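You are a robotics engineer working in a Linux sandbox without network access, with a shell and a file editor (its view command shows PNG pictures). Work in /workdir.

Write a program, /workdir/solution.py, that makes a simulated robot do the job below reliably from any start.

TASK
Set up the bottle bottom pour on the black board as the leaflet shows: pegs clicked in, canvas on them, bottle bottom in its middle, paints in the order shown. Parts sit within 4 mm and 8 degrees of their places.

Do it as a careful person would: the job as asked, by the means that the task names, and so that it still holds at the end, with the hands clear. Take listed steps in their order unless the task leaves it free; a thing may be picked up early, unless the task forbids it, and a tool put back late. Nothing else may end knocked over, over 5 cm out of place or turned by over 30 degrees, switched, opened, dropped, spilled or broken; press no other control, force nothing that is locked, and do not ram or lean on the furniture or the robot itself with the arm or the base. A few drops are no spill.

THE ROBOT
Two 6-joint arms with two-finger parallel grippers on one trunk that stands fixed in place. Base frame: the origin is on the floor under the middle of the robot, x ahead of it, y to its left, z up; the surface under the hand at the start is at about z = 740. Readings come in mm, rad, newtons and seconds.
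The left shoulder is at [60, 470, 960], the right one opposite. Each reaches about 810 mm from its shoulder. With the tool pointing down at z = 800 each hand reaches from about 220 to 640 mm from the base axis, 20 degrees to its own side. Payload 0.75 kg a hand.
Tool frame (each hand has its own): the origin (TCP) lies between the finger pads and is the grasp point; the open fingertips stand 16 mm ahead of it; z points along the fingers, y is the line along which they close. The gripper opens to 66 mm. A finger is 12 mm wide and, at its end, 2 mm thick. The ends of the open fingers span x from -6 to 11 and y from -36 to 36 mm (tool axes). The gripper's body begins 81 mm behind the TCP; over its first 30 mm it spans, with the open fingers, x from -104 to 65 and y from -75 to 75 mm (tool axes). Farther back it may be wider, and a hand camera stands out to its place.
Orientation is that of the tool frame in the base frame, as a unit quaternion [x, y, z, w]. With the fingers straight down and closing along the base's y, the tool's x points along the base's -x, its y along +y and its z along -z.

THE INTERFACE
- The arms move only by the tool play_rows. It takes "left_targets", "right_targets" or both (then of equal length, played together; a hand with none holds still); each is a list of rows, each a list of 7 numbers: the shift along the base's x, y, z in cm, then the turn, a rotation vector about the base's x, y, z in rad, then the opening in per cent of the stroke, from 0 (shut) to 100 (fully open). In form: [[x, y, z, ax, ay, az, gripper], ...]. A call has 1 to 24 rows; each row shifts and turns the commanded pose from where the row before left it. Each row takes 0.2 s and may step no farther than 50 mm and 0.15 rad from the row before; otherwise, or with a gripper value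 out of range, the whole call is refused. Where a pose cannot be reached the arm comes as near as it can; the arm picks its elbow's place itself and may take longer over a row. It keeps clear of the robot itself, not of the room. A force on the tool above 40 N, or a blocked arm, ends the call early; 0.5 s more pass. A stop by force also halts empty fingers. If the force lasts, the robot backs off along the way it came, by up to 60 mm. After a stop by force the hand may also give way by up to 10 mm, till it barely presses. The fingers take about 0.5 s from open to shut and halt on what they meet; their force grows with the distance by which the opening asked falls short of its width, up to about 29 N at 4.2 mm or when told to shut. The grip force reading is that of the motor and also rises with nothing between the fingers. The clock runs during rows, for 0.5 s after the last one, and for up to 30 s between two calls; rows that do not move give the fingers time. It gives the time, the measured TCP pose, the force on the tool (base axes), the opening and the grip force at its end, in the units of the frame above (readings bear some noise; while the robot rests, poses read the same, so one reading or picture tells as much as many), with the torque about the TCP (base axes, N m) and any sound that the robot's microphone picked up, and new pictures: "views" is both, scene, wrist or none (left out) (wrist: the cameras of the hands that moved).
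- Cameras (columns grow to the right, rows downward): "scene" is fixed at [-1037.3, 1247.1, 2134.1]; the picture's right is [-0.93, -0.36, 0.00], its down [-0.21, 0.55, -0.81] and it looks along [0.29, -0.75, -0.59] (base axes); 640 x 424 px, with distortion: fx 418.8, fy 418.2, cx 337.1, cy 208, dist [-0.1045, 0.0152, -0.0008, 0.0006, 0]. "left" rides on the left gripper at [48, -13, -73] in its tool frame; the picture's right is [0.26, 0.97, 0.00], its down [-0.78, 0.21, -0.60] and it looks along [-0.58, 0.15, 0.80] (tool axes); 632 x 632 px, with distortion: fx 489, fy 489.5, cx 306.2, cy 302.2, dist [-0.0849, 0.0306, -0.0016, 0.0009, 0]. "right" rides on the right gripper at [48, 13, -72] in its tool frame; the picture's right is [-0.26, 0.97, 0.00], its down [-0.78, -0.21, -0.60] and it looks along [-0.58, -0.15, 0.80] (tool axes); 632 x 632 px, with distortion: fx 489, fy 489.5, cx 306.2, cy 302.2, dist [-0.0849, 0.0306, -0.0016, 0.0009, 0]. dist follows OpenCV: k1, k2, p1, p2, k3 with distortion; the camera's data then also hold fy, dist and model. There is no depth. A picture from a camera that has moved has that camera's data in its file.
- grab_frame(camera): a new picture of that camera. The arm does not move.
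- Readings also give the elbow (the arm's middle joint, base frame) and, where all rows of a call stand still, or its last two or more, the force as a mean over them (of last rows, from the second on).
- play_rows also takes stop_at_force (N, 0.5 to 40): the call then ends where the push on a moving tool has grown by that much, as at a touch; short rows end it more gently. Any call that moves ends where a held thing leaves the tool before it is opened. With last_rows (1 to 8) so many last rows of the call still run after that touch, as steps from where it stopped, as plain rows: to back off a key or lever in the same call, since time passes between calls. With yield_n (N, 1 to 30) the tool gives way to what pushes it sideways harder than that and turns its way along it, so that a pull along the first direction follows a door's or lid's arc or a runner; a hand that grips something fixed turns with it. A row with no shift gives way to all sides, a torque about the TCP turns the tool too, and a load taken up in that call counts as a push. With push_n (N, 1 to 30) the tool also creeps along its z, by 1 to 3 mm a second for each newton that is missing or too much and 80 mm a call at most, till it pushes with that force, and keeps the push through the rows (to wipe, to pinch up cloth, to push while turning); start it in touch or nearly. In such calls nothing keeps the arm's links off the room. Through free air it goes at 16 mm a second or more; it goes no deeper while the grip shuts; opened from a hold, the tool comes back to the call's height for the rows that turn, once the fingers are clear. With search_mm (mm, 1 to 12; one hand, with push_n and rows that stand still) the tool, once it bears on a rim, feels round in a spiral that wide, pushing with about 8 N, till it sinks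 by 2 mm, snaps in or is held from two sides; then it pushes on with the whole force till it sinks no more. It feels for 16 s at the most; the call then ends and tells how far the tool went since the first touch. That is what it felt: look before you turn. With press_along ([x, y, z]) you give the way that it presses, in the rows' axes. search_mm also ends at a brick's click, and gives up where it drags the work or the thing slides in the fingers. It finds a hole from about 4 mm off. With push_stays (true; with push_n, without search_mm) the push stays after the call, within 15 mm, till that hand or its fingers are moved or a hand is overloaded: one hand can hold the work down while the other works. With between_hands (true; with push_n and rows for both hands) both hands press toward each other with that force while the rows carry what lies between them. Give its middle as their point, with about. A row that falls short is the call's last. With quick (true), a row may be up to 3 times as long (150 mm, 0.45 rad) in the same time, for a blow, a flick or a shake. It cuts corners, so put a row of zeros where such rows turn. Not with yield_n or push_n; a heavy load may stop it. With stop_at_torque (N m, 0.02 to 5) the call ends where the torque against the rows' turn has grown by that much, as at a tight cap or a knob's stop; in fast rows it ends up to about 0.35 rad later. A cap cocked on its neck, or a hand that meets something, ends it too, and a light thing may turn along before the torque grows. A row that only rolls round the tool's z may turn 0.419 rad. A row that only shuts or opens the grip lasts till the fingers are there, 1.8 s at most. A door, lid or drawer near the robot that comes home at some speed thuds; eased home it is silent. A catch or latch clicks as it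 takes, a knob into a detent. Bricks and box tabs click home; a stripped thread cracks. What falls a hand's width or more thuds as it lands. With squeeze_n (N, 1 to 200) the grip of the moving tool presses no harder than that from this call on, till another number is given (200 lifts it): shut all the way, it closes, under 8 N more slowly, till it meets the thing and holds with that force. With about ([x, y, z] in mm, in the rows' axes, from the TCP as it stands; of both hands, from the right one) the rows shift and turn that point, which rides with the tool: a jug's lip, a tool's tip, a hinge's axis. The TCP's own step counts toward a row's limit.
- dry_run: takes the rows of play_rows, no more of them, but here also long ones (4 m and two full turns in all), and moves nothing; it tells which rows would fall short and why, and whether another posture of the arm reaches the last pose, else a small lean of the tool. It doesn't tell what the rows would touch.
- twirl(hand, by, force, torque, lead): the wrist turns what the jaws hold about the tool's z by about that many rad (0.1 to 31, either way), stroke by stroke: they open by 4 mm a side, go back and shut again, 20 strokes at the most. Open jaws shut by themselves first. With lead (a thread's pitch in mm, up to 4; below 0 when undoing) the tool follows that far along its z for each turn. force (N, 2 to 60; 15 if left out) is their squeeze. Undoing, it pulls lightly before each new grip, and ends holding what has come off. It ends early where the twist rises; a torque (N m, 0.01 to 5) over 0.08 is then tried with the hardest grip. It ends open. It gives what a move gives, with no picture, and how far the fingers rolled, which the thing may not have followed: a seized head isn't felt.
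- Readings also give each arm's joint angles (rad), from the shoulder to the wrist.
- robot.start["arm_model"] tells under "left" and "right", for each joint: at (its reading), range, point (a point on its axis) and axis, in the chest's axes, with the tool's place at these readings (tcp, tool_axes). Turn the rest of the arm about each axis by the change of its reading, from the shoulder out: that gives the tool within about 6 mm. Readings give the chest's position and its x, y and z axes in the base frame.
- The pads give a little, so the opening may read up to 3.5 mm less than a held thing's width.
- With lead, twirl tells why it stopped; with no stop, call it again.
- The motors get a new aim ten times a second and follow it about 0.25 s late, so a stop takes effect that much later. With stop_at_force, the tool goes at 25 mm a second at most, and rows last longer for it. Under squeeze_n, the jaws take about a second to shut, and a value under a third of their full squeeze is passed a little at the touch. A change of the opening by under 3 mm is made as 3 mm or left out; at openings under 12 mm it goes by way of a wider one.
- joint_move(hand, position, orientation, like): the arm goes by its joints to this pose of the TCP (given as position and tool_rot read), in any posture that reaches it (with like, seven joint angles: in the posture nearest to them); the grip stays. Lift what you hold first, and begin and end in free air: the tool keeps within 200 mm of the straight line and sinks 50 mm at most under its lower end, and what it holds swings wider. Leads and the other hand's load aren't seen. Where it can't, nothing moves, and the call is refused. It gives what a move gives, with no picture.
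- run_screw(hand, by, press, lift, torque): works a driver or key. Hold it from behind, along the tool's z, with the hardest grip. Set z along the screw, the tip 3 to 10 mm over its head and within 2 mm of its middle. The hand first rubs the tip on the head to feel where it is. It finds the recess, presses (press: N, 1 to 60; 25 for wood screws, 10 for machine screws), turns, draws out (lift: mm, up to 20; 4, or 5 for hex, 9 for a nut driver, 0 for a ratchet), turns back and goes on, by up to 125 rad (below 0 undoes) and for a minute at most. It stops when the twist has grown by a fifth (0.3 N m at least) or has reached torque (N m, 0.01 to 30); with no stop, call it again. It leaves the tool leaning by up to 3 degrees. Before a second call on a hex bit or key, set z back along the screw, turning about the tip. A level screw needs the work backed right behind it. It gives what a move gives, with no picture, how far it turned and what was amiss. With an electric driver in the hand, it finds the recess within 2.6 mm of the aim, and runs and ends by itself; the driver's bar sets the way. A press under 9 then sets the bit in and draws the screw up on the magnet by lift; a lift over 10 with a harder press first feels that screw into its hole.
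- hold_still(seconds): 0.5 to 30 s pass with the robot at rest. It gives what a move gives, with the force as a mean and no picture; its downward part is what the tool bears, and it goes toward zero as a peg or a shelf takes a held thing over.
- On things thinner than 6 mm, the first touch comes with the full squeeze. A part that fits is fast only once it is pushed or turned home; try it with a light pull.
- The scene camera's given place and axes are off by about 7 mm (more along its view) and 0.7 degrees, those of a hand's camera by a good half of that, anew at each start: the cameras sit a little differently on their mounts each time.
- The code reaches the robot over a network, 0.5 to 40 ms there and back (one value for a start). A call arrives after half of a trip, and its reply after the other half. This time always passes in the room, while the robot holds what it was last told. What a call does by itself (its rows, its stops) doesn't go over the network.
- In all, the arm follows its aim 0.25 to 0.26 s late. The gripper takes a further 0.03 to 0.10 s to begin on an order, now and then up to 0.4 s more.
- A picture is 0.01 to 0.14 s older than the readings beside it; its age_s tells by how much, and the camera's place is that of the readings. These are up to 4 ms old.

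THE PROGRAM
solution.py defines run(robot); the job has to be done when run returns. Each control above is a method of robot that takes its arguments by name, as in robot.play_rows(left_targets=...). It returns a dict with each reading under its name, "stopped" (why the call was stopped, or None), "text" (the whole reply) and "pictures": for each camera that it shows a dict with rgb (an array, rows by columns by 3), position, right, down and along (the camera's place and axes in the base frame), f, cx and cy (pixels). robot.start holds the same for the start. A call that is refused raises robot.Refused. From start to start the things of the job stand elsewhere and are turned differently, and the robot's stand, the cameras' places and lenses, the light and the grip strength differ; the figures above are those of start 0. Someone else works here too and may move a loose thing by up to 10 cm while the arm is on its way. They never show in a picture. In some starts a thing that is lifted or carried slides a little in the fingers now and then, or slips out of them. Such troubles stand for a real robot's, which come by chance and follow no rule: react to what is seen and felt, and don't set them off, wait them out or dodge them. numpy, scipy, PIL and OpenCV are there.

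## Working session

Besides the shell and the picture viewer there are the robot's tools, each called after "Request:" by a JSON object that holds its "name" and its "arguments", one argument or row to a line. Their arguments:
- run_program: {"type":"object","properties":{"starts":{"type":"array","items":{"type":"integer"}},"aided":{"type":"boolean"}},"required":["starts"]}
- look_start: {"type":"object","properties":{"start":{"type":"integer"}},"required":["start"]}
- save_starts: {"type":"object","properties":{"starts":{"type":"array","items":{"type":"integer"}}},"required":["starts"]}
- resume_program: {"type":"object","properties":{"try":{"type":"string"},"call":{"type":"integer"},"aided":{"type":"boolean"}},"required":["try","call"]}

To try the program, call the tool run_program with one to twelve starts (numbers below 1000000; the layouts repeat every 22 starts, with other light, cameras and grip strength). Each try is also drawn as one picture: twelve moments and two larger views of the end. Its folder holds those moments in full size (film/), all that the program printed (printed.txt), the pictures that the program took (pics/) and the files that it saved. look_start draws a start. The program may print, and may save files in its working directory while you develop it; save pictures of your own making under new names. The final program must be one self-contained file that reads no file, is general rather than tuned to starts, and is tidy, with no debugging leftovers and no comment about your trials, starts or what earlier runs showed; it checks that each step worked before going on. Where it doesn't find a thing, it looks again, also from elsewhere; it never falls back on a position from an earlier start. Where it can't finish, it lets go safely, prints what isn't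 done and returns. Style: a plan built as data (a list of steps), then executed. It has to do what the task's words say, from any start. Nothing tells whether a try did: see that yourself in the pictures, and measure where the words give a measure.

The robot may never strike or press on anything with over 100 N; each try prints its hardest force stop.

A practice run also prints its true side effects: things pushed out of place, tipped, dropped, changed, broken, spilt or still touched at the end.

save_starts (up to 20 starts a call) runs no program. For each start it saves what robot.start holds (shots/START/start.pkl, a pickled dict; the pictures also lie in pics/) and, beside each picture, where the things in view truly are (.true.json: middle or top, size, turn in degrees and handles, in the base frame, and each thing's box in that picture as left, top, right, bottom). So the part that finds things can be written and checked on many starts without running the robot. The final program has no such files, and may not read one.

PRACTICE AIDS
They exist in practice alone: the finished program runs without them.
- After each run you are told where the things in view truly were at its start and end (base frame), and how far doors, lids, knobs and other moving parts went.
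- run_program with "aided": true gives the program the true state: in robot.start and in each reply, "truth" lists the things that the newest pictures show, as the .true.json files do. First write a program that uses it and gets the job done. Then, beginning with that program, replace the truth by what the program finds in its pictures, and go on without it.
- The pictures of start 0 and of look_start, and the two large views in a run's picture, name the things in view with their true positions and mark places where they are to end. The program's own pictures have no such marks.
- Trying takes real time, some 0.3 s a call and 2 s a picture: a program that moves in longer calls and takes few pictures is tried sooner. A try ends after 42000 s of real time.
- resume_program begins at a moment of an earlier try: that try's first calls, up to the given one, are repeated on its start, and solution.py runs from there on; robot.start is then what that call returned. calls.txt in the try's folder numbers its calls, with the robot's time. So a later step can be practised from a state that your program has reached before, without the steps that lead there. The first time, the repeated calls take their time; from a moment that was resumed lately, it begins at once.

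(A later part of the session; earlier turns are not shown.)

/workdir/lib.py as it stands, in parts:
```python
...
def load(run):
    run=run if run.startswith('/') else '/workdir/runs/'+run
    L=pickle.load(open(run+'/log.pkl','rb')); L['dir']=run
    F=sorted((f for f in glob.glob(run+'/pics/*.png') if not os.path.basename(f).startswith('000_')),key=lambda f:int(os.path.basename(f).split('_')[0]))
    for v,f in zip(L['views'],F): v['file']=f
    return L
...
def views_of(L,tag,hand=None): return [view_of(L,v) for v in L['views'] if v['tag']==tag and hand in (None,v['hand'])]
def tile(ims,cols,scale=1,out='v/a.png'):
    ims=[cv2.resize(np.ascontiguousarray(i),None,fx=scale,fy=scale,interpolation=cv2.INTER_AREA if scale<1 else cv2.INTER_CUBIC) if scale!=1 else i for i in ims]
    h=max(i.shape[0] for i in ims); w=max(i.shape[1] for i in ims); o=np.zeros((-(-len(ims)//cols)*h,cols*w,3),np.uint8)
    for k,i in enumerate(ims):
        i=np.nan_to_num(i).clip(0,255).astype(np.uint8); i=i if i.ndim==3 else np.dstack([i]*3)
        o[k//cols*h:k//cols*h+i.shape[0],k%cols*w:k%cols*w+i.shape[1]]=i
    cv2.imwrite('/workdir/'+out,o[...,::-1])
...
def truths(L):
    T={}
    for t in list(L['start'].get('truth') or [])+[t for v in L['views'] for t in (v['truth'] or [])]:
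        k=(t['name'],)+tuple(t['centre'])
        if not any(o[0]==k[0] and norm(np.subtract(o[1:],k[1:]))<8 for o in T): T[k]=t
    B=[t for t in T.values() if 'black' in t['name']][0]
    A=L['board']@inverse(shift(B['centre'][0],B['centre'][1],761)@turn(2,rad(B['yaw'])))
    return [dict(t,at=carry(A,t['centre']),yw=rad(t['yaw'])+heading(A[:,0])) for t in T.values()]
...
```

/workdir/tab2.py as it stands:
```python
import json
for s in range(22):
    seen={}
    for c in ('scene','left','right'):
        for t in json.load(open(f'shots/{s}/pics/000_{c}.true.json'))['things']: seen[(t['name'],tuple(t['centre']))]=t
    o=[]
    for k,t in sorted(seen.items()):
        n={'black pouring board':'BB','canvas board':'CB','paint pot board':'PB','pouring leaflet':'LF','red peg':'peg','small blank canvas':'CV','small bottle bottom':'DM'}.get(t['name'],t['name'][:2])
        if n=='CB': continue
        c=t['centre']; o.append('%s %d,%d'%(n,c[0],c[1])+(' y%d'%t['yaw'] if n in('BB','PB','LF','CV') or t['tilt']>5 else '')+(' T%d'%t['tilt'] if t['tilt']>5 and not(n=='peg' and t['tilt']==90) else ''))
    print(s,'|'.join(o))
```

```bash
cd /workdir && cat p/50_arm.py p/60_calibrate.py
```

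```text
# ------------------------------------------------------------------------------ an arm

# Expected size of the errors of an arm: joint offsets, pose of its foot, pose of its camera.
ARM_ERRORS = np.array([0.012] * 3 + [0.04] * 3 + [4] * 3 + [0.005] * 3 + [4] * 3 + [0.004] * 3)
JOINT_COST = np.array([1.0, 1.0, 1.0, 0.5, 0.5, 0.3])


def friction_lag(q, rising):
    """How far the joints come to rest from their aim after a rising or a falling move."""
    reach = norm(joint_frames(q)[3][:2, 3]) / 1000
    up = [-0.0025, 0.027 * reach - 0.007, -0.001, -0.0035, -0.0035, -0.0025]
    down = [0.0025, 0.086 * reach + 0.005, 0.012, 0.0035, 0.005, 0.003]
    return np.where(rising, up, down)


class Arm:
    """One arm: its calibrated model, its latest readings and the ways to move it."""

    def __init__(self, robot, hand):
        self.robot, self.hand = robot, hand
        self.errors = np.zeros(len(ARM_ERRORS))
        self.load = np.zeros((0, 4))
        self.note(robot.start)
        self.opening = min(self.gap, STROKE)
        self.aim = self.q.copy()
        self.rising = np.ones(6, bool)

    # The model.

    @property
    def foot(self):
        return shift(*SHOULDERS[self.hand]) @ twist(self.errors[6:12])

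    @property
    def mount(self):
        return displaced(nominal_mount(self.hand), self.errors[12:])

    @property
    def tool(self):
        return self.tool_at(self.q)

    def tool_at(self, q):
        """Where the tool truly is at these joint readings."""
        return self.foot @ joint_frames(q + self.errors[:6])[-1]

    def read_pose(self, q):
        """Where the robot takes the tool to be at these joint readings."""
        return shift(*SHOULDERS[self.hand]) @ joint_frames(q)[-1]

    def solve(self, tools, bend):
        """Joint readings for true tool poses; NaN where these lie out of reach."""
        q = joint_angles(inverse(self.foot) @ tools, bend) - self.errors[:6]
        inside = (q > JOINT_RANGES[0] + 0.07) & (q < JOINT_RANGES[1] - 0.07)
        return np.where((inside.all(-1) & (q[..., 2] > 0.5))[..., None], q, np.nan)

    def azimuth_of(self, point):
        return heading(np.asarray(point)[:2] - self.foot[:2, 3])

    def room(self, q, blocks, balls=None):
        """Clearance of the hand, its load and the forearm at each row of joint readings."""
        balls = np.vstack([hand_balls(self.opening), self.load]) if balls is None else balls
        frames = joint_frames(np.atleast_2d(q) + self.errors[:6])
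        forearm = carry(self.foot @ frames[2], np.outer([120, 180, 240], Z))
        points = np.concatenate([carry(self.foot @ frames[-1], balls[:, :3]), forearm], 1)
        return clearance(points, np.r_[balls[:, 3], 40, 40, 40], blocks)

    # Readings.

    def note(self, reply):
        """Takes in a reply. The finer pose reading sharpens the joint readings."""
        name = self.hand + '_'
        q = np.array(reply[name + 'joint angles'])[JOINT_SLOTS] * JOINT_SIGNS[self.hand]
        pose = make_pose(Rotation.from_quat(reply[name + 'tool_rot']).as_matrix(),
                         reply[name + 'position'])
        noise = np.array([0.1] * 3 + [0.001] * 3)
        slopes = jacobian(q) / noise[:, None]
        self.q = q + np.linalg.solve(slopes.T @ slopes + np.eye(6) / 0.001 ** 2,
                                     slopes.T @ (difference(pose, self.read_pose(q)) / noise))
        self.gap = reply[name + 'finger_gap']
        self.reply = reply
        return reply

    def photograph(self):
        picture = self.robot.grab_frame(camera=self.hand)['pictures'][self.hand]
        return View(picture, self.tool, self.mount, self.gap)

    # Moves.

    def swing(self, q):
        """Goes by the joints to these readings, through free air."""
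        moving = abs(q - self.q) > 0.004
        self.rising = np.where(moving, q > self.q, self.rising)
        aim = np.where(moving, q - friction_lag(q, self.rising), self.aim + q - self.q)
        pose, like = self.read_pose(aim), np.zeros(7)
        like[JOINT_SLOTS] = aim * JOINT_SIGNS[self.hand]
        try:
            self.note(self.robot.joint_move(
                hand=self.hand, position=pose[:3, 3].tolist(), like=like.tolist(),
                orientation=Rotation.from_matrix(pose[:3, :3]).as_quat().tolist()))
        except self.robot.Refused as refusal:
            raise Trouble(f'the {self.hand} arm refused a move: {refusal}') from None
        self.aim = aim
        if self.reply['stopped']:
            raise Trouble(f"the {self.hand} arm stopped: {self.reply['stopped']}")

    def play(self, aims, rest=1, **options):
        """Plays rows through these joint aims, then rests for some rows."""
        poses = self.read_pose(np.vstack([self.aim, *aims]))
        steps = [difference(b, a) * [0.1, 0.1, 0.1, 1, 1, 1] for a, b in zip(poses, poses[1:])]
        rows = [[*map(float, step), float(100 * self.opening / STROKE)]
                for step in steps + [np.zeros(6)] * rest]
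        self.aim = np.vstack([self.aim, *aims])[-1]
        for first in range(0, len(rows), 24):
            reply = self.note(self.robot.play_rows(
                **{self.hand + '_targets': rows[first:first + 24]}, **options))
            if reply['stopped'] or 'out of reach' in reply['text']:
                self.aim = self.q - friction_lag(self.q, self.rising)
                return reply['stopped'] or 'out of reach'
        return None

    def grip(self, opening, squeeze=None):
        self.opening = float(np.clip(opening, 0, STROKE))
        self.play([], rest=3, **({'squeeze_n': squeeze} if squeeze else {}))

    def glide(self, goal, pace=12.0, **options):
        """Moves the tool straight to a true pose, pace mm a row, allowing for joint friction."""
        start = self.tool
        step = difference(goal, start)
        count = math.ceil(max(norm(step[:3]) / pace, norm(step[3:]) / 0.08, 1))
        tools = np.array([displaced(start, step * (k + 1) / count) for k in range(count)])
        path = self.solve(tools, np.sign(self.q[4] + self.errors[4]))
        if np.isnan(path).any() or abs(np.diff(np.vstack([self.q, path]), axis=0)).max() > 0.6:
            raise Trouble(f'the {self.hand} arm has no straight way')
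        aims, held = [], self.q
        extra = self.q - self.aim - friction_lag(self.q, self.rising)
        for q in path:
            moving = abs(q - held) > 0.0012
            self.rising = np.where(moving, q > held, self.rising)
            held = np.where(moving, q, held)
            aims.append(held - friction_lag(held, self.rising) - extra)
        return self.play(aims, **options)

    def settle(self, goal, tolerance=0.8, tries=4):
        """Corrects the tool's pose in free air until the readings agree with the goal."""
        for _ in range(tries):
            error = difference(goal, self.tool)
            if norm(error[:3]) < tolerance and norm(error[3:]) < 0.02 * tolerance:
                break
            self.glide(goal)

    def route(self, goal, blocks):
        """Joint waypoints from here to the goal that keep clear of the blocks, or None."""
        def free(a, b, margin):
            count = int(max(abs(b - a) * JOINT_COST) / 0.03) + 2
            return self.room(np.linspace(a, b, count), blocks).min() > margin

        def raised(q, height):
            return q - np.array([0, 1, 0, 0, 0, 0]) * height

        margin = min(25, 0.7 * self.room([self.q, goal], blocks).min() - 0.5)
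        middle = (self.q + goal) / 2
        ways = [[]] + [[raised(middle, h)] for h in (0.15, 0.3)]
        ways += [[raised(self.q, h), raised(goal, h)] for h in (0.12, 0.25, 0.4, 0.6)]
        detours = np.random.default_rng(0).normal(size=(60, 6)) * [0.3, 0.3, 0.3, 0.5, 0.5, 0.5]
        ways += [[raised(self.q, 0.1), raised(middle, 0.3) + d, raised(goal, 0.1)] for d in detours]
        for way in ways:
            stops = np.array([self.q, *way, goal])
            inside = ((stops[1:-1] > JOINT_RANGES[0] + 0.1) & (stops[1:-1] < JOINT_RANGES[1] - 0.1))
            if inside.all() and all(free(a, b, margin) for a, b in zip(stops, stops[1:])):
                return stops
        return None

    def travel(self, goal, blocks):
        stops = self.route(goal, blocks)
        if stops is None:
            raise Trouble(f'the {self.hand} arm has no free way')
        for a, b in zip(stops, stops[1:]):
            count = int(max(abs(b - a) * JOINT_COST) / 0.55) + 1
            for q in np.linspace(a, b, count + 1)[1:]:
                self.swing(q)
        self.play([], rest=2)

    def viewpoints(self, target, distances, azimuths, tilts):
        """Joint readings from which the camera looks at a target in the given directions."""
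        distance, azimuth, tilt, roll = grid(distances, azimuths, tilts, rad(range(0, 360, 20)))
        cameras = shift(*target) @ pointing(azimuth, tilt, roll) @ shift(z=-distance)
        q = np.vstack([self.solve(cameras @ inverse(self.mount), bend) for bend in (1, -1)])
        return q[np.isfinite(q[:, 0])]

    def easiest(self, options, blocks, margin=25, penalty=0.0):
        """Of many joint readings, the nearest that leave enough room, or None."""
        cost = abs(options - self.q) @ JOINT_COST + penalty
        for batch in np.array_split(options[np.argsort(cost)], len(options) // 100 + 1):
            clear = self.room(batch, blocks) > margin if len(batch) else []
            if np.any(clear):
                return batch[np.argmax(clear)]
        return None


# ------------------------------------------------------------------------------ calibration

PLATFORM = Block(shift(-115, 0, 790), (300, 700, 45))
TABLETOP = Block(shift(500, 0, TABLE - 200), (900, 1200, 200))
# Until the things have been found, the hands keep above them and short of the table's back.
UNKNOWN = [Block(shift(500, 0, 620), (900, 1200, 200)), Block(shift(940, 0, 900), (300, 900, 130)),
           PLATFORM]
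AHEAD = np.array([470, 0, BOARD_TOP])


def calibrate(arms, sightings, board):
    """Fits the errors of the arms and the board's pose to sightings of the board.

    A sighting is an arm, its joint readings, some marked points and the directions in which its
    camera saw them. Returns the board's pose and the miss of each sighting, in rad.
    """
    size = len(ARM_ERRORS)

    def apply(values):
        for k, arm in enumerate(arms):
            arm.errors = values[k * size:(k + 1) * size] * ARM_ERRORS
        return displaced(board, np.r_[values[-3:-1] * 10, 0, 0, 0, values[-1] / 20])

    def misses(values):
        pose = apply(values)
        return np.array([unit(carry(inverse(arm.tool_at(q) @ arm.mount) @ pose, points)) - rays
                         for arm, q, points, rays in sightings])

    start = np.concatenate([arm.errors / ARM_ERRORS for arm in arms] + [np.zeros(3)])
    values = least_squares(lambda v: np.r_[misses(v).ravel() / 0.0015, v[:-3]], start,
                           loss='soft_l1', f_scale=2).x
    return apply(values), norm(misses(values)).mean(1)


def sighting(arm, view, fit):
    points = fit.points[np.linspace(0, len(fit.points) - 1, 12).astype(int)]
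    return arm, arm.q, points, unit(carry(inverse(view.pose) @ fit.pose, points))


def varied_postures(arm, target, count, blocks):
    """Postures that look at the target and differ as much as can be, in a handy order."""
    azimuths = arm.azimuth_of(target) + rad([-70, -35, 0, 35, 70, 140, -140])
    options = arm.viewpoints(target, [230, 300, 370], azimuths, rad([12, 28, 42]))
    options = options[(abs(options[:, 3]) < 1.9) & (abs(options[:, 5]) < 2.8)]
    options = options[np.random.default_rng(0).permutation(len(options))[:600]]
    options = options[arm.room(options, blocks) > 45]
    chosen, apart = [], np.full(len(options), np.inf)
    while len(options) and len(chosen) < count:
        chosen.append(options[apart.argmax()])
        apart = np.minimum(apart, norm((options - chosen[-1]) * [2, 1.5, 1.5, 0.8, 1, 0.5]))
    while chosen:
        yield chosen.pop(int(np.argmin(abs(np.array(chosen) - arm.q) @ JOINT_COST)))
```

```bash
cd /workdir && cat d/log.py d/survey.py lib.py fing2.py
```

```text
# ---- development only: log of all calls
import pickle, time as _time
np.set_printoptions(precision=2, suppress=True, linewidth=170)
class Spy:
    def __init__(s, robot):
        s._r = robot; s.start = robot.start; s.Refused = robot.Refused; s.log = []; s.truth = {}; s.views = []; s.tag = ''
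    def __getattr__(s, name):
        f = getattr(s._r, name)
        def call(**k):
            t = _time.time(); r = f(**k)
            s.log.append((name, k, {a: b for a, b in r.items() if a != 'pictures'}, _time.time() - t, s.tag))
            return r
        return call
    def save(s, **extra):
        pickle.dump(dict(log=s.log, views=s.views, start={a: b for a, b in s.start.items() if a != 'pictures'}, **extra), open('log.pkl', 'wb'))
def _photograph(arm):
    r = arm.robot.grab_frame(camera=arm.hand); picture = r['pictures'][arm.hand]
    arm.robot.views.append(dict(hand=arm.hand, q=arm.q.copy(), gap=arm.gap, errors=arm.errors.copy(), tag=arm.robot.tag, call=len(arm.robot.log), truth=r.get('truth'),
                                meta={a: b for a, b in picture.items() if a != 'rgb'}))
    return View(picture, arm.tool, arm.mount, arm.gap)
Arm.photograph = _photograph
_swing = Arm.swing
LAGS = []
def _swing2(arm, q):
    q0 = arm.q.copy(); _swing(arm, q); LAGS.append((arm.hand, q0, q.copy(), arm.aim.copy(), arm.q.copy()))
Arm.swing = _swing2
_travel = Arm.travel
RESTS = []
def _travel2(arm, goal, blocks):
    _travel(arm, goal, blocks); RESTS.append(LAGS[-1] + (arm.q.copy(),))
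Arm.travel = _travel2
def run(robot):
    robot = Spy(robot); arms = [Arm(robot, h) for h in SIDES]; out = {}
    try:
        body(robot, arms, out)
    finally:
        robot.save(lags=LAGS, rests=RESTS, errors={a.hand: a.errors for a in arms}, **out)
def park(arm):
    s = SIDES[arm.hand]
    arm.travel(arm.solve(shift(330, 470 * s, 1010) @ pointing(0, 0.3), 1), UNKNOWN)
def body(robot, arms, out):
    for a in arms: park(a)
    board = None; S = []; robot.tag = 'cal'
    for a in arms:
        if board is None:
            a.travel(a.easiest(a.viewpoints(AHEAD, [430], [a.azimuth_of(AHEAD)], rad([15])), UNKNOWN), UNKNOWN)
            v = a.photograph(); t = _time.time(); f = board_as_seen(v, shift(*AHEAD), math.pi)
            S.append(sighting(a, v, f)); board = shift(*f.pose[:2, 3], BOARD_TOP) @ turn(2, heading(f.pose[:, 0]))
        o = []
        for q in varied_postures(a, board[:3, 3], 12, UNKNOWN):
            a.travel(q, UNKNOWN); v = a.photograph(); f = board_as_seen(v, board, rad(10))
            o.append(f and f.hits)
            if f: S.append(sighting(a, v, f))
            if f and len(o) in (2, 5): board, m = calibrate(arms, S, board)
        t = _time.time(); board, m = calibrate(arms, S, board); print('miss', (m * 1e3).max().round(2), (m * 1e3).mean().round(2))
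        park(a)
    out['board'] = board
    for a in arms:
        s = SIDES[a.hand]; robot.tag = 'survey'
        for x, y, tilt, az in ((370, 200, 8, 0), (370, 430, 8, 0), (620, 430, 22, 0), (620, 200, 22, 0), (480, 320, 40, 0), (480, 320, 40, -80 * s), (480, 320, 40, 70 * s)):
            tgt = np.array([x, y * s - (40 if s < 0 else 0), 750])
            q = a.easiest(a.viewpoints(tgt, [370, 400], rad([az - 10, az + 10]), rad([tilt])), UNKNOWN)
            if q is None: print('none', x, y, tilt, az); continue
            a.travel(q, UNKNOWN); a.photograph()
        robot.tag = 'leaflet'
        tgt = np.array([760, 0, 850])
        a.travel(a.easiest(a.viewpoints(tgt, [480], rad([-15 * s]), rad([60])), UNKNOWN), UNKNOWN); a.photograph()
        park(a)
import glob,pickle,sys,json,os,time
for _f in sorted(glob.glob('/workdir/p/*.py')): exec(compile(open(_f).read(),_f,'exec'))
np.set_printoptions(precision=2, suppress=True, linewidth=200)
def runs(n): return sorted(glob.glob(f'/workdir/runs/{n}'))
def load(run):
    run=run if run.startswith('/') else '/workdir/runs/'+run
    L=pickle.load(open(run+'/log.pkl','rb')); L['dir']=run
    F=sorted((f for f in glob.glob(run+'/pics/*.png') if not os.path.basename(f).startswith('000_')),key=lambda f:int(os.path.basename(f).split('_')[0]))
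    for v,f in zip(L['views'],F): v['file']=f
    return L
def fake_arm(hand,errors):
    a=Arm.__new__(Arm); a.hand=hand; a.errors=errors; a.load=np.zeros((0,4)); a.opening=66.; return a
def view_of(L,v,final=True):
    a=fake_arm(v['hand'],L['errors'][v['hand']] if final else v['errors'])
    f=v['file']
    w=View(dict(v['meta'],rgb=cv2.imread(f)[...,::-1]),a.tool_at(v['q']),a.mount,v['gap']); w.hand=v['hand']; w.file=f; return w
def views_of(L,tag,hand=None): return [view_of(L,v) for v in L['views'] if v['tag']==tag and hand in (None,v['hand'])]
def tile(ims,cols,scale=1,out='v/a.png'):
    ims=[cv2.resize(np.ascontiguousarray(i),None,fx=scale,fy=scale,interpolation=cv2.INTER_AREA if scale<1 else cv2.INTER_CUBIC) if scale!=1 else i for i in ims]
    h=max(i.shape[0] for i in ims); w=max(i.shape[1] for i in ims); o=np.zeros((-(-len(ims)//cols)*h,cols*w,3),np.uint8)
    for k,i in enumerate(ims):
        i=np.nan_to_num(i).clip(0,255).astype(np.uint8); i=i if i.ndim==3 else np.dstack([i]*3)
        o[k//cols*h:k//cols*h+i.shape[0],k%cols*w:k%cols*w+i.shape[1]]=i
    cv2.imwrite('/workdir/'+out,o[...,::-1])
def dots(im,px,col=(0,255,0),r=1):
    for u in px:
        if np.isfinite(u).all() and abs(u).max()<5000: cv2.circle(im,tuple(np.round(u*8).astype(int)),r*4,col,-1,cv2.LINE_AA,3)
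    return im
def colour(rgb): return rgb
def truths(L):
    T={}
    for t in list(L['start'].get('truth') or [])+[t for v in L['views'] for t in (v['truth'] or [])]:
        k=(t['name'],)+tuple(t['centre'])
        if not any(o[0]==k[0] and norm(np.subtract(o[1:],k[1:]))<8 for o in T): T[k]=t
    B=[t for t in T.values() if 'black' in t['name']][0]
    A=L['board']@inverse(shift(B['centre'][0],B['centre'][1],761)@turn(2,rad(B['yaw'])))
    return [dict(t,at=carry(A,t['centre']),yw=rad(t['yaw'])+heading(A[:,0])) for t in T.values()]
def plane(view,pose,w,h,res,gridstep=None):
    x,y=np.meshgrid(np.arange(-w,w,res),np.arange(h,-h,-res)); im=np.nan_to_num(view.read(colour,carry(pose,np.stack([x,y,0*x],-1)))).clip(0,255).astype(np.uint8)
    return gridded(im,w,h,res,gridstep) if gridstep else im
def gridded(im,w,h,res,g):
    im=np.ascontiguousarray(np.nan_to_num(im).clip(0,255).astype(np.uint8))
    for a in np.arange(-(w//g)*g,w,g):
        for b in np.arange(-(h//g)*g,h,g): cv2.circle(im,(round((a+w)/res),round((h-b)/res)),2 if a%(5*g)==0 and b%(5*g)==0 else 1,(255,0,255) if a==0 or b==0 else (0,200,0),-1)
    return im
from calx import *
def dark(rgb): return -np.minimum(rgb.max(2),110)
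G=np.array([[7.98,35.37,16],[7.97,32.94,16.08],[-1.47,32.78,15.92],[19.52,58.82,-40],[-20.94,38.04,-40]])
def fout(G):
    A,B,C,E,F=G; o=[]
    for s in (1,-1):
        for a,b,ts,out in ((A,E,np.linspace(.06,.8,12),[1,1,0]),(B,C,np.linspace(.25,.75,5),[0,-.3,1]),(C,F,np.linspace(.06,.8,12),[-.3,-1,0])):
            m=np.array([1,s,1]); n=len(ts); o.append(Outline((a+ts[:,None]*(b-a))*m,np.tile(unit(np.array(out)*m),(n,1)),np.tile(unit((b-a)*m),(n,1)),np.zeros(n)))
    return sum(o[1:],o[0])
D=[]; ims=[]
for run in runs('01[12]_*'):
    if run.endswith('40'): continue
    L=load(run)
    for h in SIDES:
        V=[v for v in L['views'] if v['hand']==h and v['tag']=='cal']; mx=np.max([cv2.imread(v['file'])[...,::-1] for v in V],0); a=fake_arm(h,L['errors'][h])
        w=View(dict(V[0]['meta'],rgb=mx),np.eye(4),a.mount,66.); w.fingers[:]=False; O=fout(G)
        i,px,nr,c=snap(w,O,lambda r:-r.max(2),2.0,20); D.append((run[-2:],h,w,i,px,nr))
        if len(ims)<4 and run[-2:] in('43','33'): ims.append(dots(dots(mx.copy(),w.project(O.points),(255,0,0),2),px,(0,255,0),2))
tile(ims,2,1)
def res(g): O=fout(g.reshape(5,3)); return [((px-w.project(O.points[i]))*nr).sum(1) for r,h,w,i,px,nr in D]
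g=least_squares(lambda g:np.r_[np.concatenate([r for r,d in zip(res(g),D) if d[0]>'33']),(g-G.ravel())*2],G.ravel(),loss='soft_l1').x; print(g.reshape(5,3))
print(' | '.join('%s%s n%d %.1f'%(d[0],d[1][0],len(r),np.median(abs(r))) for d,r in zip(D,res(g))))
```

```bash
cd /workdir && python tab2.py | cut -c1-420; ls runs | tail -30; ls runs/012_start43 runs/012_start43/pics | head -60
```

```text
0 BB 436,-47 y-91|gr 348,-350|na 395,-517 y4 T83|PB 448,-350 y-90|LF 786,-30 y-93|peg 384,318 y-78|peg 522,125 y-108|CV 495,250 y-91|DM 338,-253|tu 583,-441|wh 486,-294|ye 499,-393
1 BB 540,10 y-88|gr 698,-331|na 585,-251|PB 573,-345 y-92|peg 386,304 y173|peg 493,279 y105|peg 494,217 y-27|CV 610,299 y-92|DM 414,-303 y0 T15|tu 713,-391|wh 489,-281|ye 489,-362
2 BB 462,-64 y-88|gr 521,-270|na 339,-426|PB 448,-350 y-90|peg 296,250 y21|peg 354,260 y5|peg 442,367 y-58|peg 527,138 y-95|CV 485,267 y-85|DM 303,-292|tu 382,-260|wh 448,-300|ye 654,-455 y-68 T83
3 BB 453,-63 y-88|gr 532,-306|na 631,-346 y-62 T83|PB 435,-380 y-85|LF 753,-78 y-96|peg 331,101 y56|peg 334,379 y61|peg 379,185 y14|peg 401,280 y153|CV 517,247 y-89|DM 347,-362|wh 521,-423|ye 399,-444
4 BB 454,-14 y-93|gr 653,-325 y-115 T83|na 652,-422 y111 T83|PB 456,-349 y-89|peg 291,255 y89|peg 363,239 y116|peg 375,290 y13|peg 424,236 y50|CV 487,336 y-94|DM 329,-284|tu 261,-397 y-96 T85|wh 478,-306|ye 456,-399
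5 BB 456,-67 y2|gr 586,-273|na 493,-369|PB 448,-350 y-90|peg 369,235 y-165|peg 377,159 y21|CV 490,245 y-90|DM 332,-324|tu 375,-435|wh 586,-456|ye 455,-447
6 BB 503,40 y-85|gr 496,-289|na 643,-407 y-10 T83|PB 498,-250 y-90|peg 375,447 y-60|peg 418,419 y29|peg 445,231 y-130 T118|peg 515,471 y14 T100|CV 548,350 y-90|DM 531,-375 y174 T13|tu 375,-281|wh 628,-273|ye 457,-414 y-143 T83
7 BB 474,14 y-88|gr 557,-264|na 426,-460 y-168 T83|PB 493,-299 y-89|peg 369,243 y-14|peg 442,406 y-108|peg 447,229 y10|peg 544,427 y124 T118|CV 556,309 y-89|DM 382,-285|tu 596,-456 y-29 T83|wh 492,-335|ye 691,-273 y-95 T83
8 BB 498,50 y-90|gr 606,-198|na 652,-402 y-19 T83|PB 500,-257 y-86|peg 353,239 y-97 T180|peg 410,365 y68|peg 418,318 y28|peg 579,258 y-78|CV 539,380 y-86|DM 336,-210 y-93 T15|tu 579,-339|wh 499,-164|ye 499,-259
9 BB 450,-2 y-89|gr 367,-215|na 652,-354 y-97 T83|PB 448,-300 y-90|peg 338,262 y-142 T180|peg 338,459 y81|peg 365,375 y-23|peg 577,191 y58|CV 554,347 y-88|DM 281,-208 y-61 T12|tu 327,-328|wh 459,-465 y-2 T83|ye 503,-327
10 BB 446,-7 y-94|gr 581,-249|na 456,-395|PB 448,-298 y-88|peg 261,378 y176|peg 296,303 y-28|peg 363,208 y-40|peg 506,411 y-90|CV 492,309 y-93|DM 380,-228|tu 539,-454 y24 T83|wh 477,-224|ye 373,-341
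11 BB 421,64 y-91|gr 491,-301|na 434,-396 y-70 T83|PB 459,-230 y-85|LF 785,11 y-103|peg 281,345 y176|peg 307,491 y125|peg 360,444 y-86|peg 374,295 y-1|CV 498,355 y-87|DM 318,-167|tu 319,-308|wh 571,-288|ye 467,-216
12 BB 448,0 y-90|gr 509,-220|na 533,-298|PB 448,-300 y-90|peg 266,428 y150|peg 279,348 y-155|peg 310,162 y81|peg 356,450 y111|CV 498,300 y-90|DM 305,-274|tu 303,-386|wh 431,-198|ye 645,-198 y-62 T83
13 BB 448,-50 y-90|gr 596,-245|na 381,-277|PB 448,-350 y-90|LF 763,-143 y-94|peg 296,237 y142|peg 300,145 y-156|peg 383,136 y-54|peg 455,180 y49|CV 492,283 y-93|DM 306,-326|tu 336,-511 y-158 T83|wh 585,-429|ye 535,-319
14 BB 460,33 y-91|gr 340,-211|na 582,-281|PB 448,-250 y-90|LF 750,178 y-94|peg 362,483 y67|peg 378,274 y29|peg 546,236 y-122 T101|peg 608,286 y-77|CV 488,357 y-91|DM 429,-290|tu 490,-177|wh 448,-414 y-25 T83|ye 580,-398 y24 T83
15 BB 509,-52 y-94|gr 581,-347|na 356,-422|PB 496,-371 y-83|peg 344,124 y77|peg 363,368 y31|peg 444,346 y4|peg 489,162 y-8|CV 538,255 y-99|DM 396,-332|tu 481,-280|wh 509,-374|ye 491,-464
16 BB 456,-99 y83|gr 570,-326|na 450,-311|PB 454,-402 y-94|peg 332,148 y51|peg 370,256 y54|peg 380,206 y102|peg 482,147 y17|CV 486,249 y-90|DM 347,-369|tu 595,-512|wh 437,-440|ye 386,-565 y177 T83
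17 BB 462,-91 y-93|gr 528,-382|na 596,-518|PB 455,-413 y-89|peg 299,320 y-75|peg 391,130 y91|peg 433,318 y140 T102|peg 629,113 y51|CV 498,200 y-90|DM 380,-311|tu 321,-489|wh 454,-363|ye 468,-565 y-179 T83
18 BB 528,-10 y-89|gr 687,-252|na 631,-376|PB 564,-297 y-93|peg 468,328 y-41|peg 473,252 y167|peg 500,430 y34 T98|peg 637,195 y-158|CV 601,299 y-94|DM 463,-289|tu 414,-387|wh 566,-264|ye 561,-347
19 BB 448,-100 y-90|gr 348,-317|na 572,-423|PB 448,-400 y-90|peg 292,64 y-39|peg 372,251 y56|peg 384,127 y-12|peg 494,415 y-101|CV 499,192 y-95|DM 283,-462 y59 T13|tu 437,-563 y3 T83|wh 639,-297 y95 T83|ye 460,-303
20 BB 548,50 y-90|gr 471,-238|na 694,-268|PB 560,-247 y-88|peg 407,359 y20|peg 448,225 y-132|peg 461,473 y63|peg 719,248 y-142|CV 598,350 y-90|DM 487,-157|tu 487,-414 y23 T83|wh 556,-277|ye 366,-355 y-92 T86
21 BB 442,-54 y-92|gr 560,-285|na 634,-359 y93 T83|PB 433,-344 y-90|peg 305,326 y1|peg 370,183 y86|peg 397,277 y12|peg 399,332 y41|CV 494,263 y-98|DM 520,-448|tu 422,-504 y-179 T83|wh 461,-271|ye 365,-322
004_start0
005_start0
006_start0
006_start12
006_start16
007_start0
008_start12
009_start0
010_start0
011_start23
011_start24
011_start25
011_start26
011_start27
011_start28
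011_start29
011_start30
011_start31
011_start32
011_start33
012_start34
012_start35
012_start36
012_start37
012_start38
012_start39
012_start40
012_start41
012_start42
012_start43
runs/012_start43:
calls.txt
film
film.png
log.pkl
pics
printed.txt
sight.pkl
solution.py

runs/012_start43/pics:
000_left.json
000_left.png
000_right.json
000_right.png
000_scene.json
000_scene.png
013_left.json
013_left.png
017_left.json
017_left.png
021_left.json
021_left.png
027_left.json
027_left.png
032_left.json
032_left.png
037_left.json
037_left.png
042_left.json
042_left.png
046_left.json
046_left.png
051_left.json
051_left.png
056_left.json
056_left.png
062_left.json
062_left.png
069_left.json
069_left.png
074_left.json
074_left.png
084_right.json
084_right.png
089_right.json
089_right.png
094_right.json
094_right.png
100_right.json
100_right.png
105_right.json
105_right.png
111_right.json
111_right.png
116_right.json
116_right.png
120_right.json
120_right.png
126_right.json
```

View /workdir/start0/pics/000_scene.png

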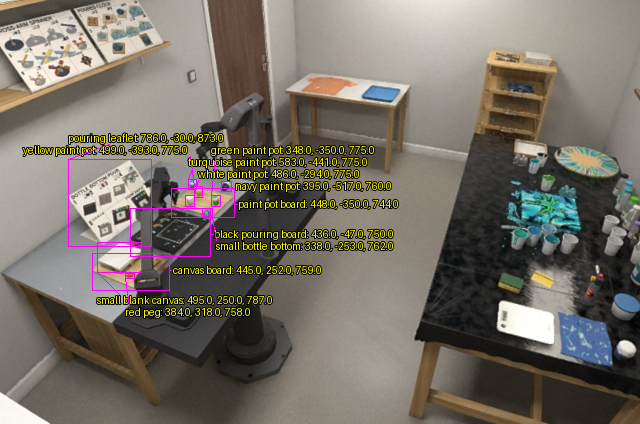

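```bash
cd /workdir && cat > t1.py <<'E'
from lib import *
L=load('012_start36')
V=views_of(L,'survey')
tile([v.rgb for v in V if v.hand=='left'][:6],3,0.8,'v/a.png')
tile([v.rgb for v in V if v.hand=='right'][:6],3,0.8,'v/b.png')
for t in truths(L): print({k:v for k,v in t.items() if k not in('box',)})
E
python t1.py
```

```text
{'name': 'black pouring board', 'centre': [460.0, 33.0, 750.0], 'size': [300.0, 300.0, 21.0], 'yaw': -91.0, 'tilt': 0, 'foot_top_z': [740.0, 761.0], 'at': array([459.62,  36.35, 750.  ]), 'yw': np.float64(-1.5776871345260957)}
{'name': 'small blank canvas', 'centre': [488.0, 357.0, 787.0], 'size': [150.0, 150.0, 17.0], 'yaw': -91.0, 'tilt': 0, 'foot_top_z': [779.0, 796.0], 'at': array([484.2 , 360.63, 787.  ]), 'yw': np.float64(-1.5776871345260957)}
{'name': 'small bottle bottom', 'centre': [429.0, -290.0, 762.0], 'size': [56.0, 57.0, 25.0], 'yaw': 105.0, 'tilt': 0, 'foot_top_z': [749.0, 774.0], 'at': array([ 432.03, -286.96,  762.  ]), 'yw': np.float64(1.8431581993827901)}
{'name': 'navy paint pot', 'centre': [582.0, -281.0, 775.0], 'size': [47.0, 47.0, 52.0], 'yaw': 23.0, 'tilt': 0, 'foot_top_z': [749.0, 801.0], 'at': array([ 584.93, -276.35,  775.  ]), 'yw': np.float64(0.4119882127474399)}
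{'name': 'white paint pot', 'centre': [448.0, -414.0, 760.0], 'size': [47.0, 47.0, 52.0], 'yaw': -25.0, 'tilt': 83, 'foot_top_z': [729.0, 792.0], 'at': array([ 452.34, -410.75,  760.  ]), 'yw': np.float64(-0.4257698282098383)}
{'name': 'turquoise paint pot', 'centre': [490.0, -177.0, 775.0], 'size': [47.0, 47.0, 52.0], 'yaw': -49.0, 'tilt': 0, 'foot_top_z': [749.0, 801.0], 'at': array([ 491.84, -173.32,  775.  ]), 'yw': np.float64(-0.8446488486884773)}
{'name': 'green paint pot', 'centre': [340.0, -211.0, 775.0], 'size': [47.0, 47.0, 52.0], 'yaw': 124.0, 'tilt': 0, 'foot_top_z': [749.0, 801.0], 'at': array([ 342.2 , -208.91,  775.  ]), 'yw': np.float64(2.1747707572617125)}
{'name': 'yellow paint pot', 'centre': [580.0, -398.0, 761.0], 'size': [47.0, 47.0, 52.0], 'yaw': 24.0, 'tilt': 83, 'foot_top_z': [729.0, 793.0], 'at': array([ 584.17, -393.36,  761.  ]), 'yw': np.float64(0.42944150526738323)}
{'name': 'red peg', 'centre': [546.0, 236.0, 751.0], 'size': [19.0, 19.0, 35.0], 'yaw': -122.0, 'tilt': 101, 'foot_top_z': [736.0, 766.0], 'at': array([543.47, 240.25, 751.  ]), 'yw': np.float64(-2.118739202644338)}
{'name': 'red peg', 'centre': [378.0, 274.0, 759.0], 'size': [19.0, 19.0, 35.0], 'yaw': 29.0, 'tilt': 90, 'foot_top_z': [747.0, 770.0], 'at': array([375.08, 276.47, 759.  ]), 'yw': np.float64(0.5167079678670997)}
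{'name': 'red peg', 'centre': [362.0, 483.0, 749.0], 'size': [19.0, 19.0, 35.0], 'yaw': 67.0, 'tilt': 90, 'foot_top_z': [736.0, 763.0], 'at': array([356.87, 485.29, 749.  ]), 'yw': np.float64(1.1799330836249449)}
{'name': 'red peg', 'centre': [608.0, 286.0, 749.0], 'size': [19.0, 19.0, 35.0], 'yaw': -77.0, 'tilt': 90, 'foot_top_z': [738.0, 761.0], 'at': array([604.94, 290.9 , 749.  ]), 'yw': np.float64(-1.3333410392468896)}
{'name': 'canvas board', 'centre': [438.0, 358.0, 759.0], 'size': [220.0, 300.0, 39.0], 'yaw': -91.0, 'tilt': 0, 'foot_top_z': [740.0, 779.0], 'at': array([434.19, 361.1 , 759.  ]), 'yw': np.float64(-1.5776871345260957)}
{'name': 'paint pot board', 'centre': [448.0, -250.0, 744.0], 'size': [220.0, 300.0, 9.0], 'yaw': -90.0, 'tilt': 0, 'foot_top_z': [740.0, 749.0], 'at': array([ 450.61, -246.76,  744.  ]), 'yw': np.float64(-1.5602338420061526)}
{'name': 'pouring leaflet', 'centre': [750.0, 178.0, 873.0], 'size': [420.0, 193.0, 265.0], 'yaw': -94.0, 'tilt': 0, 'foot_top_z': [740.0, 1005.0], 'at': array([748.07, 184.4 , 873.  ]), 'yw': np.float64(-1.6300470120859258)}
```

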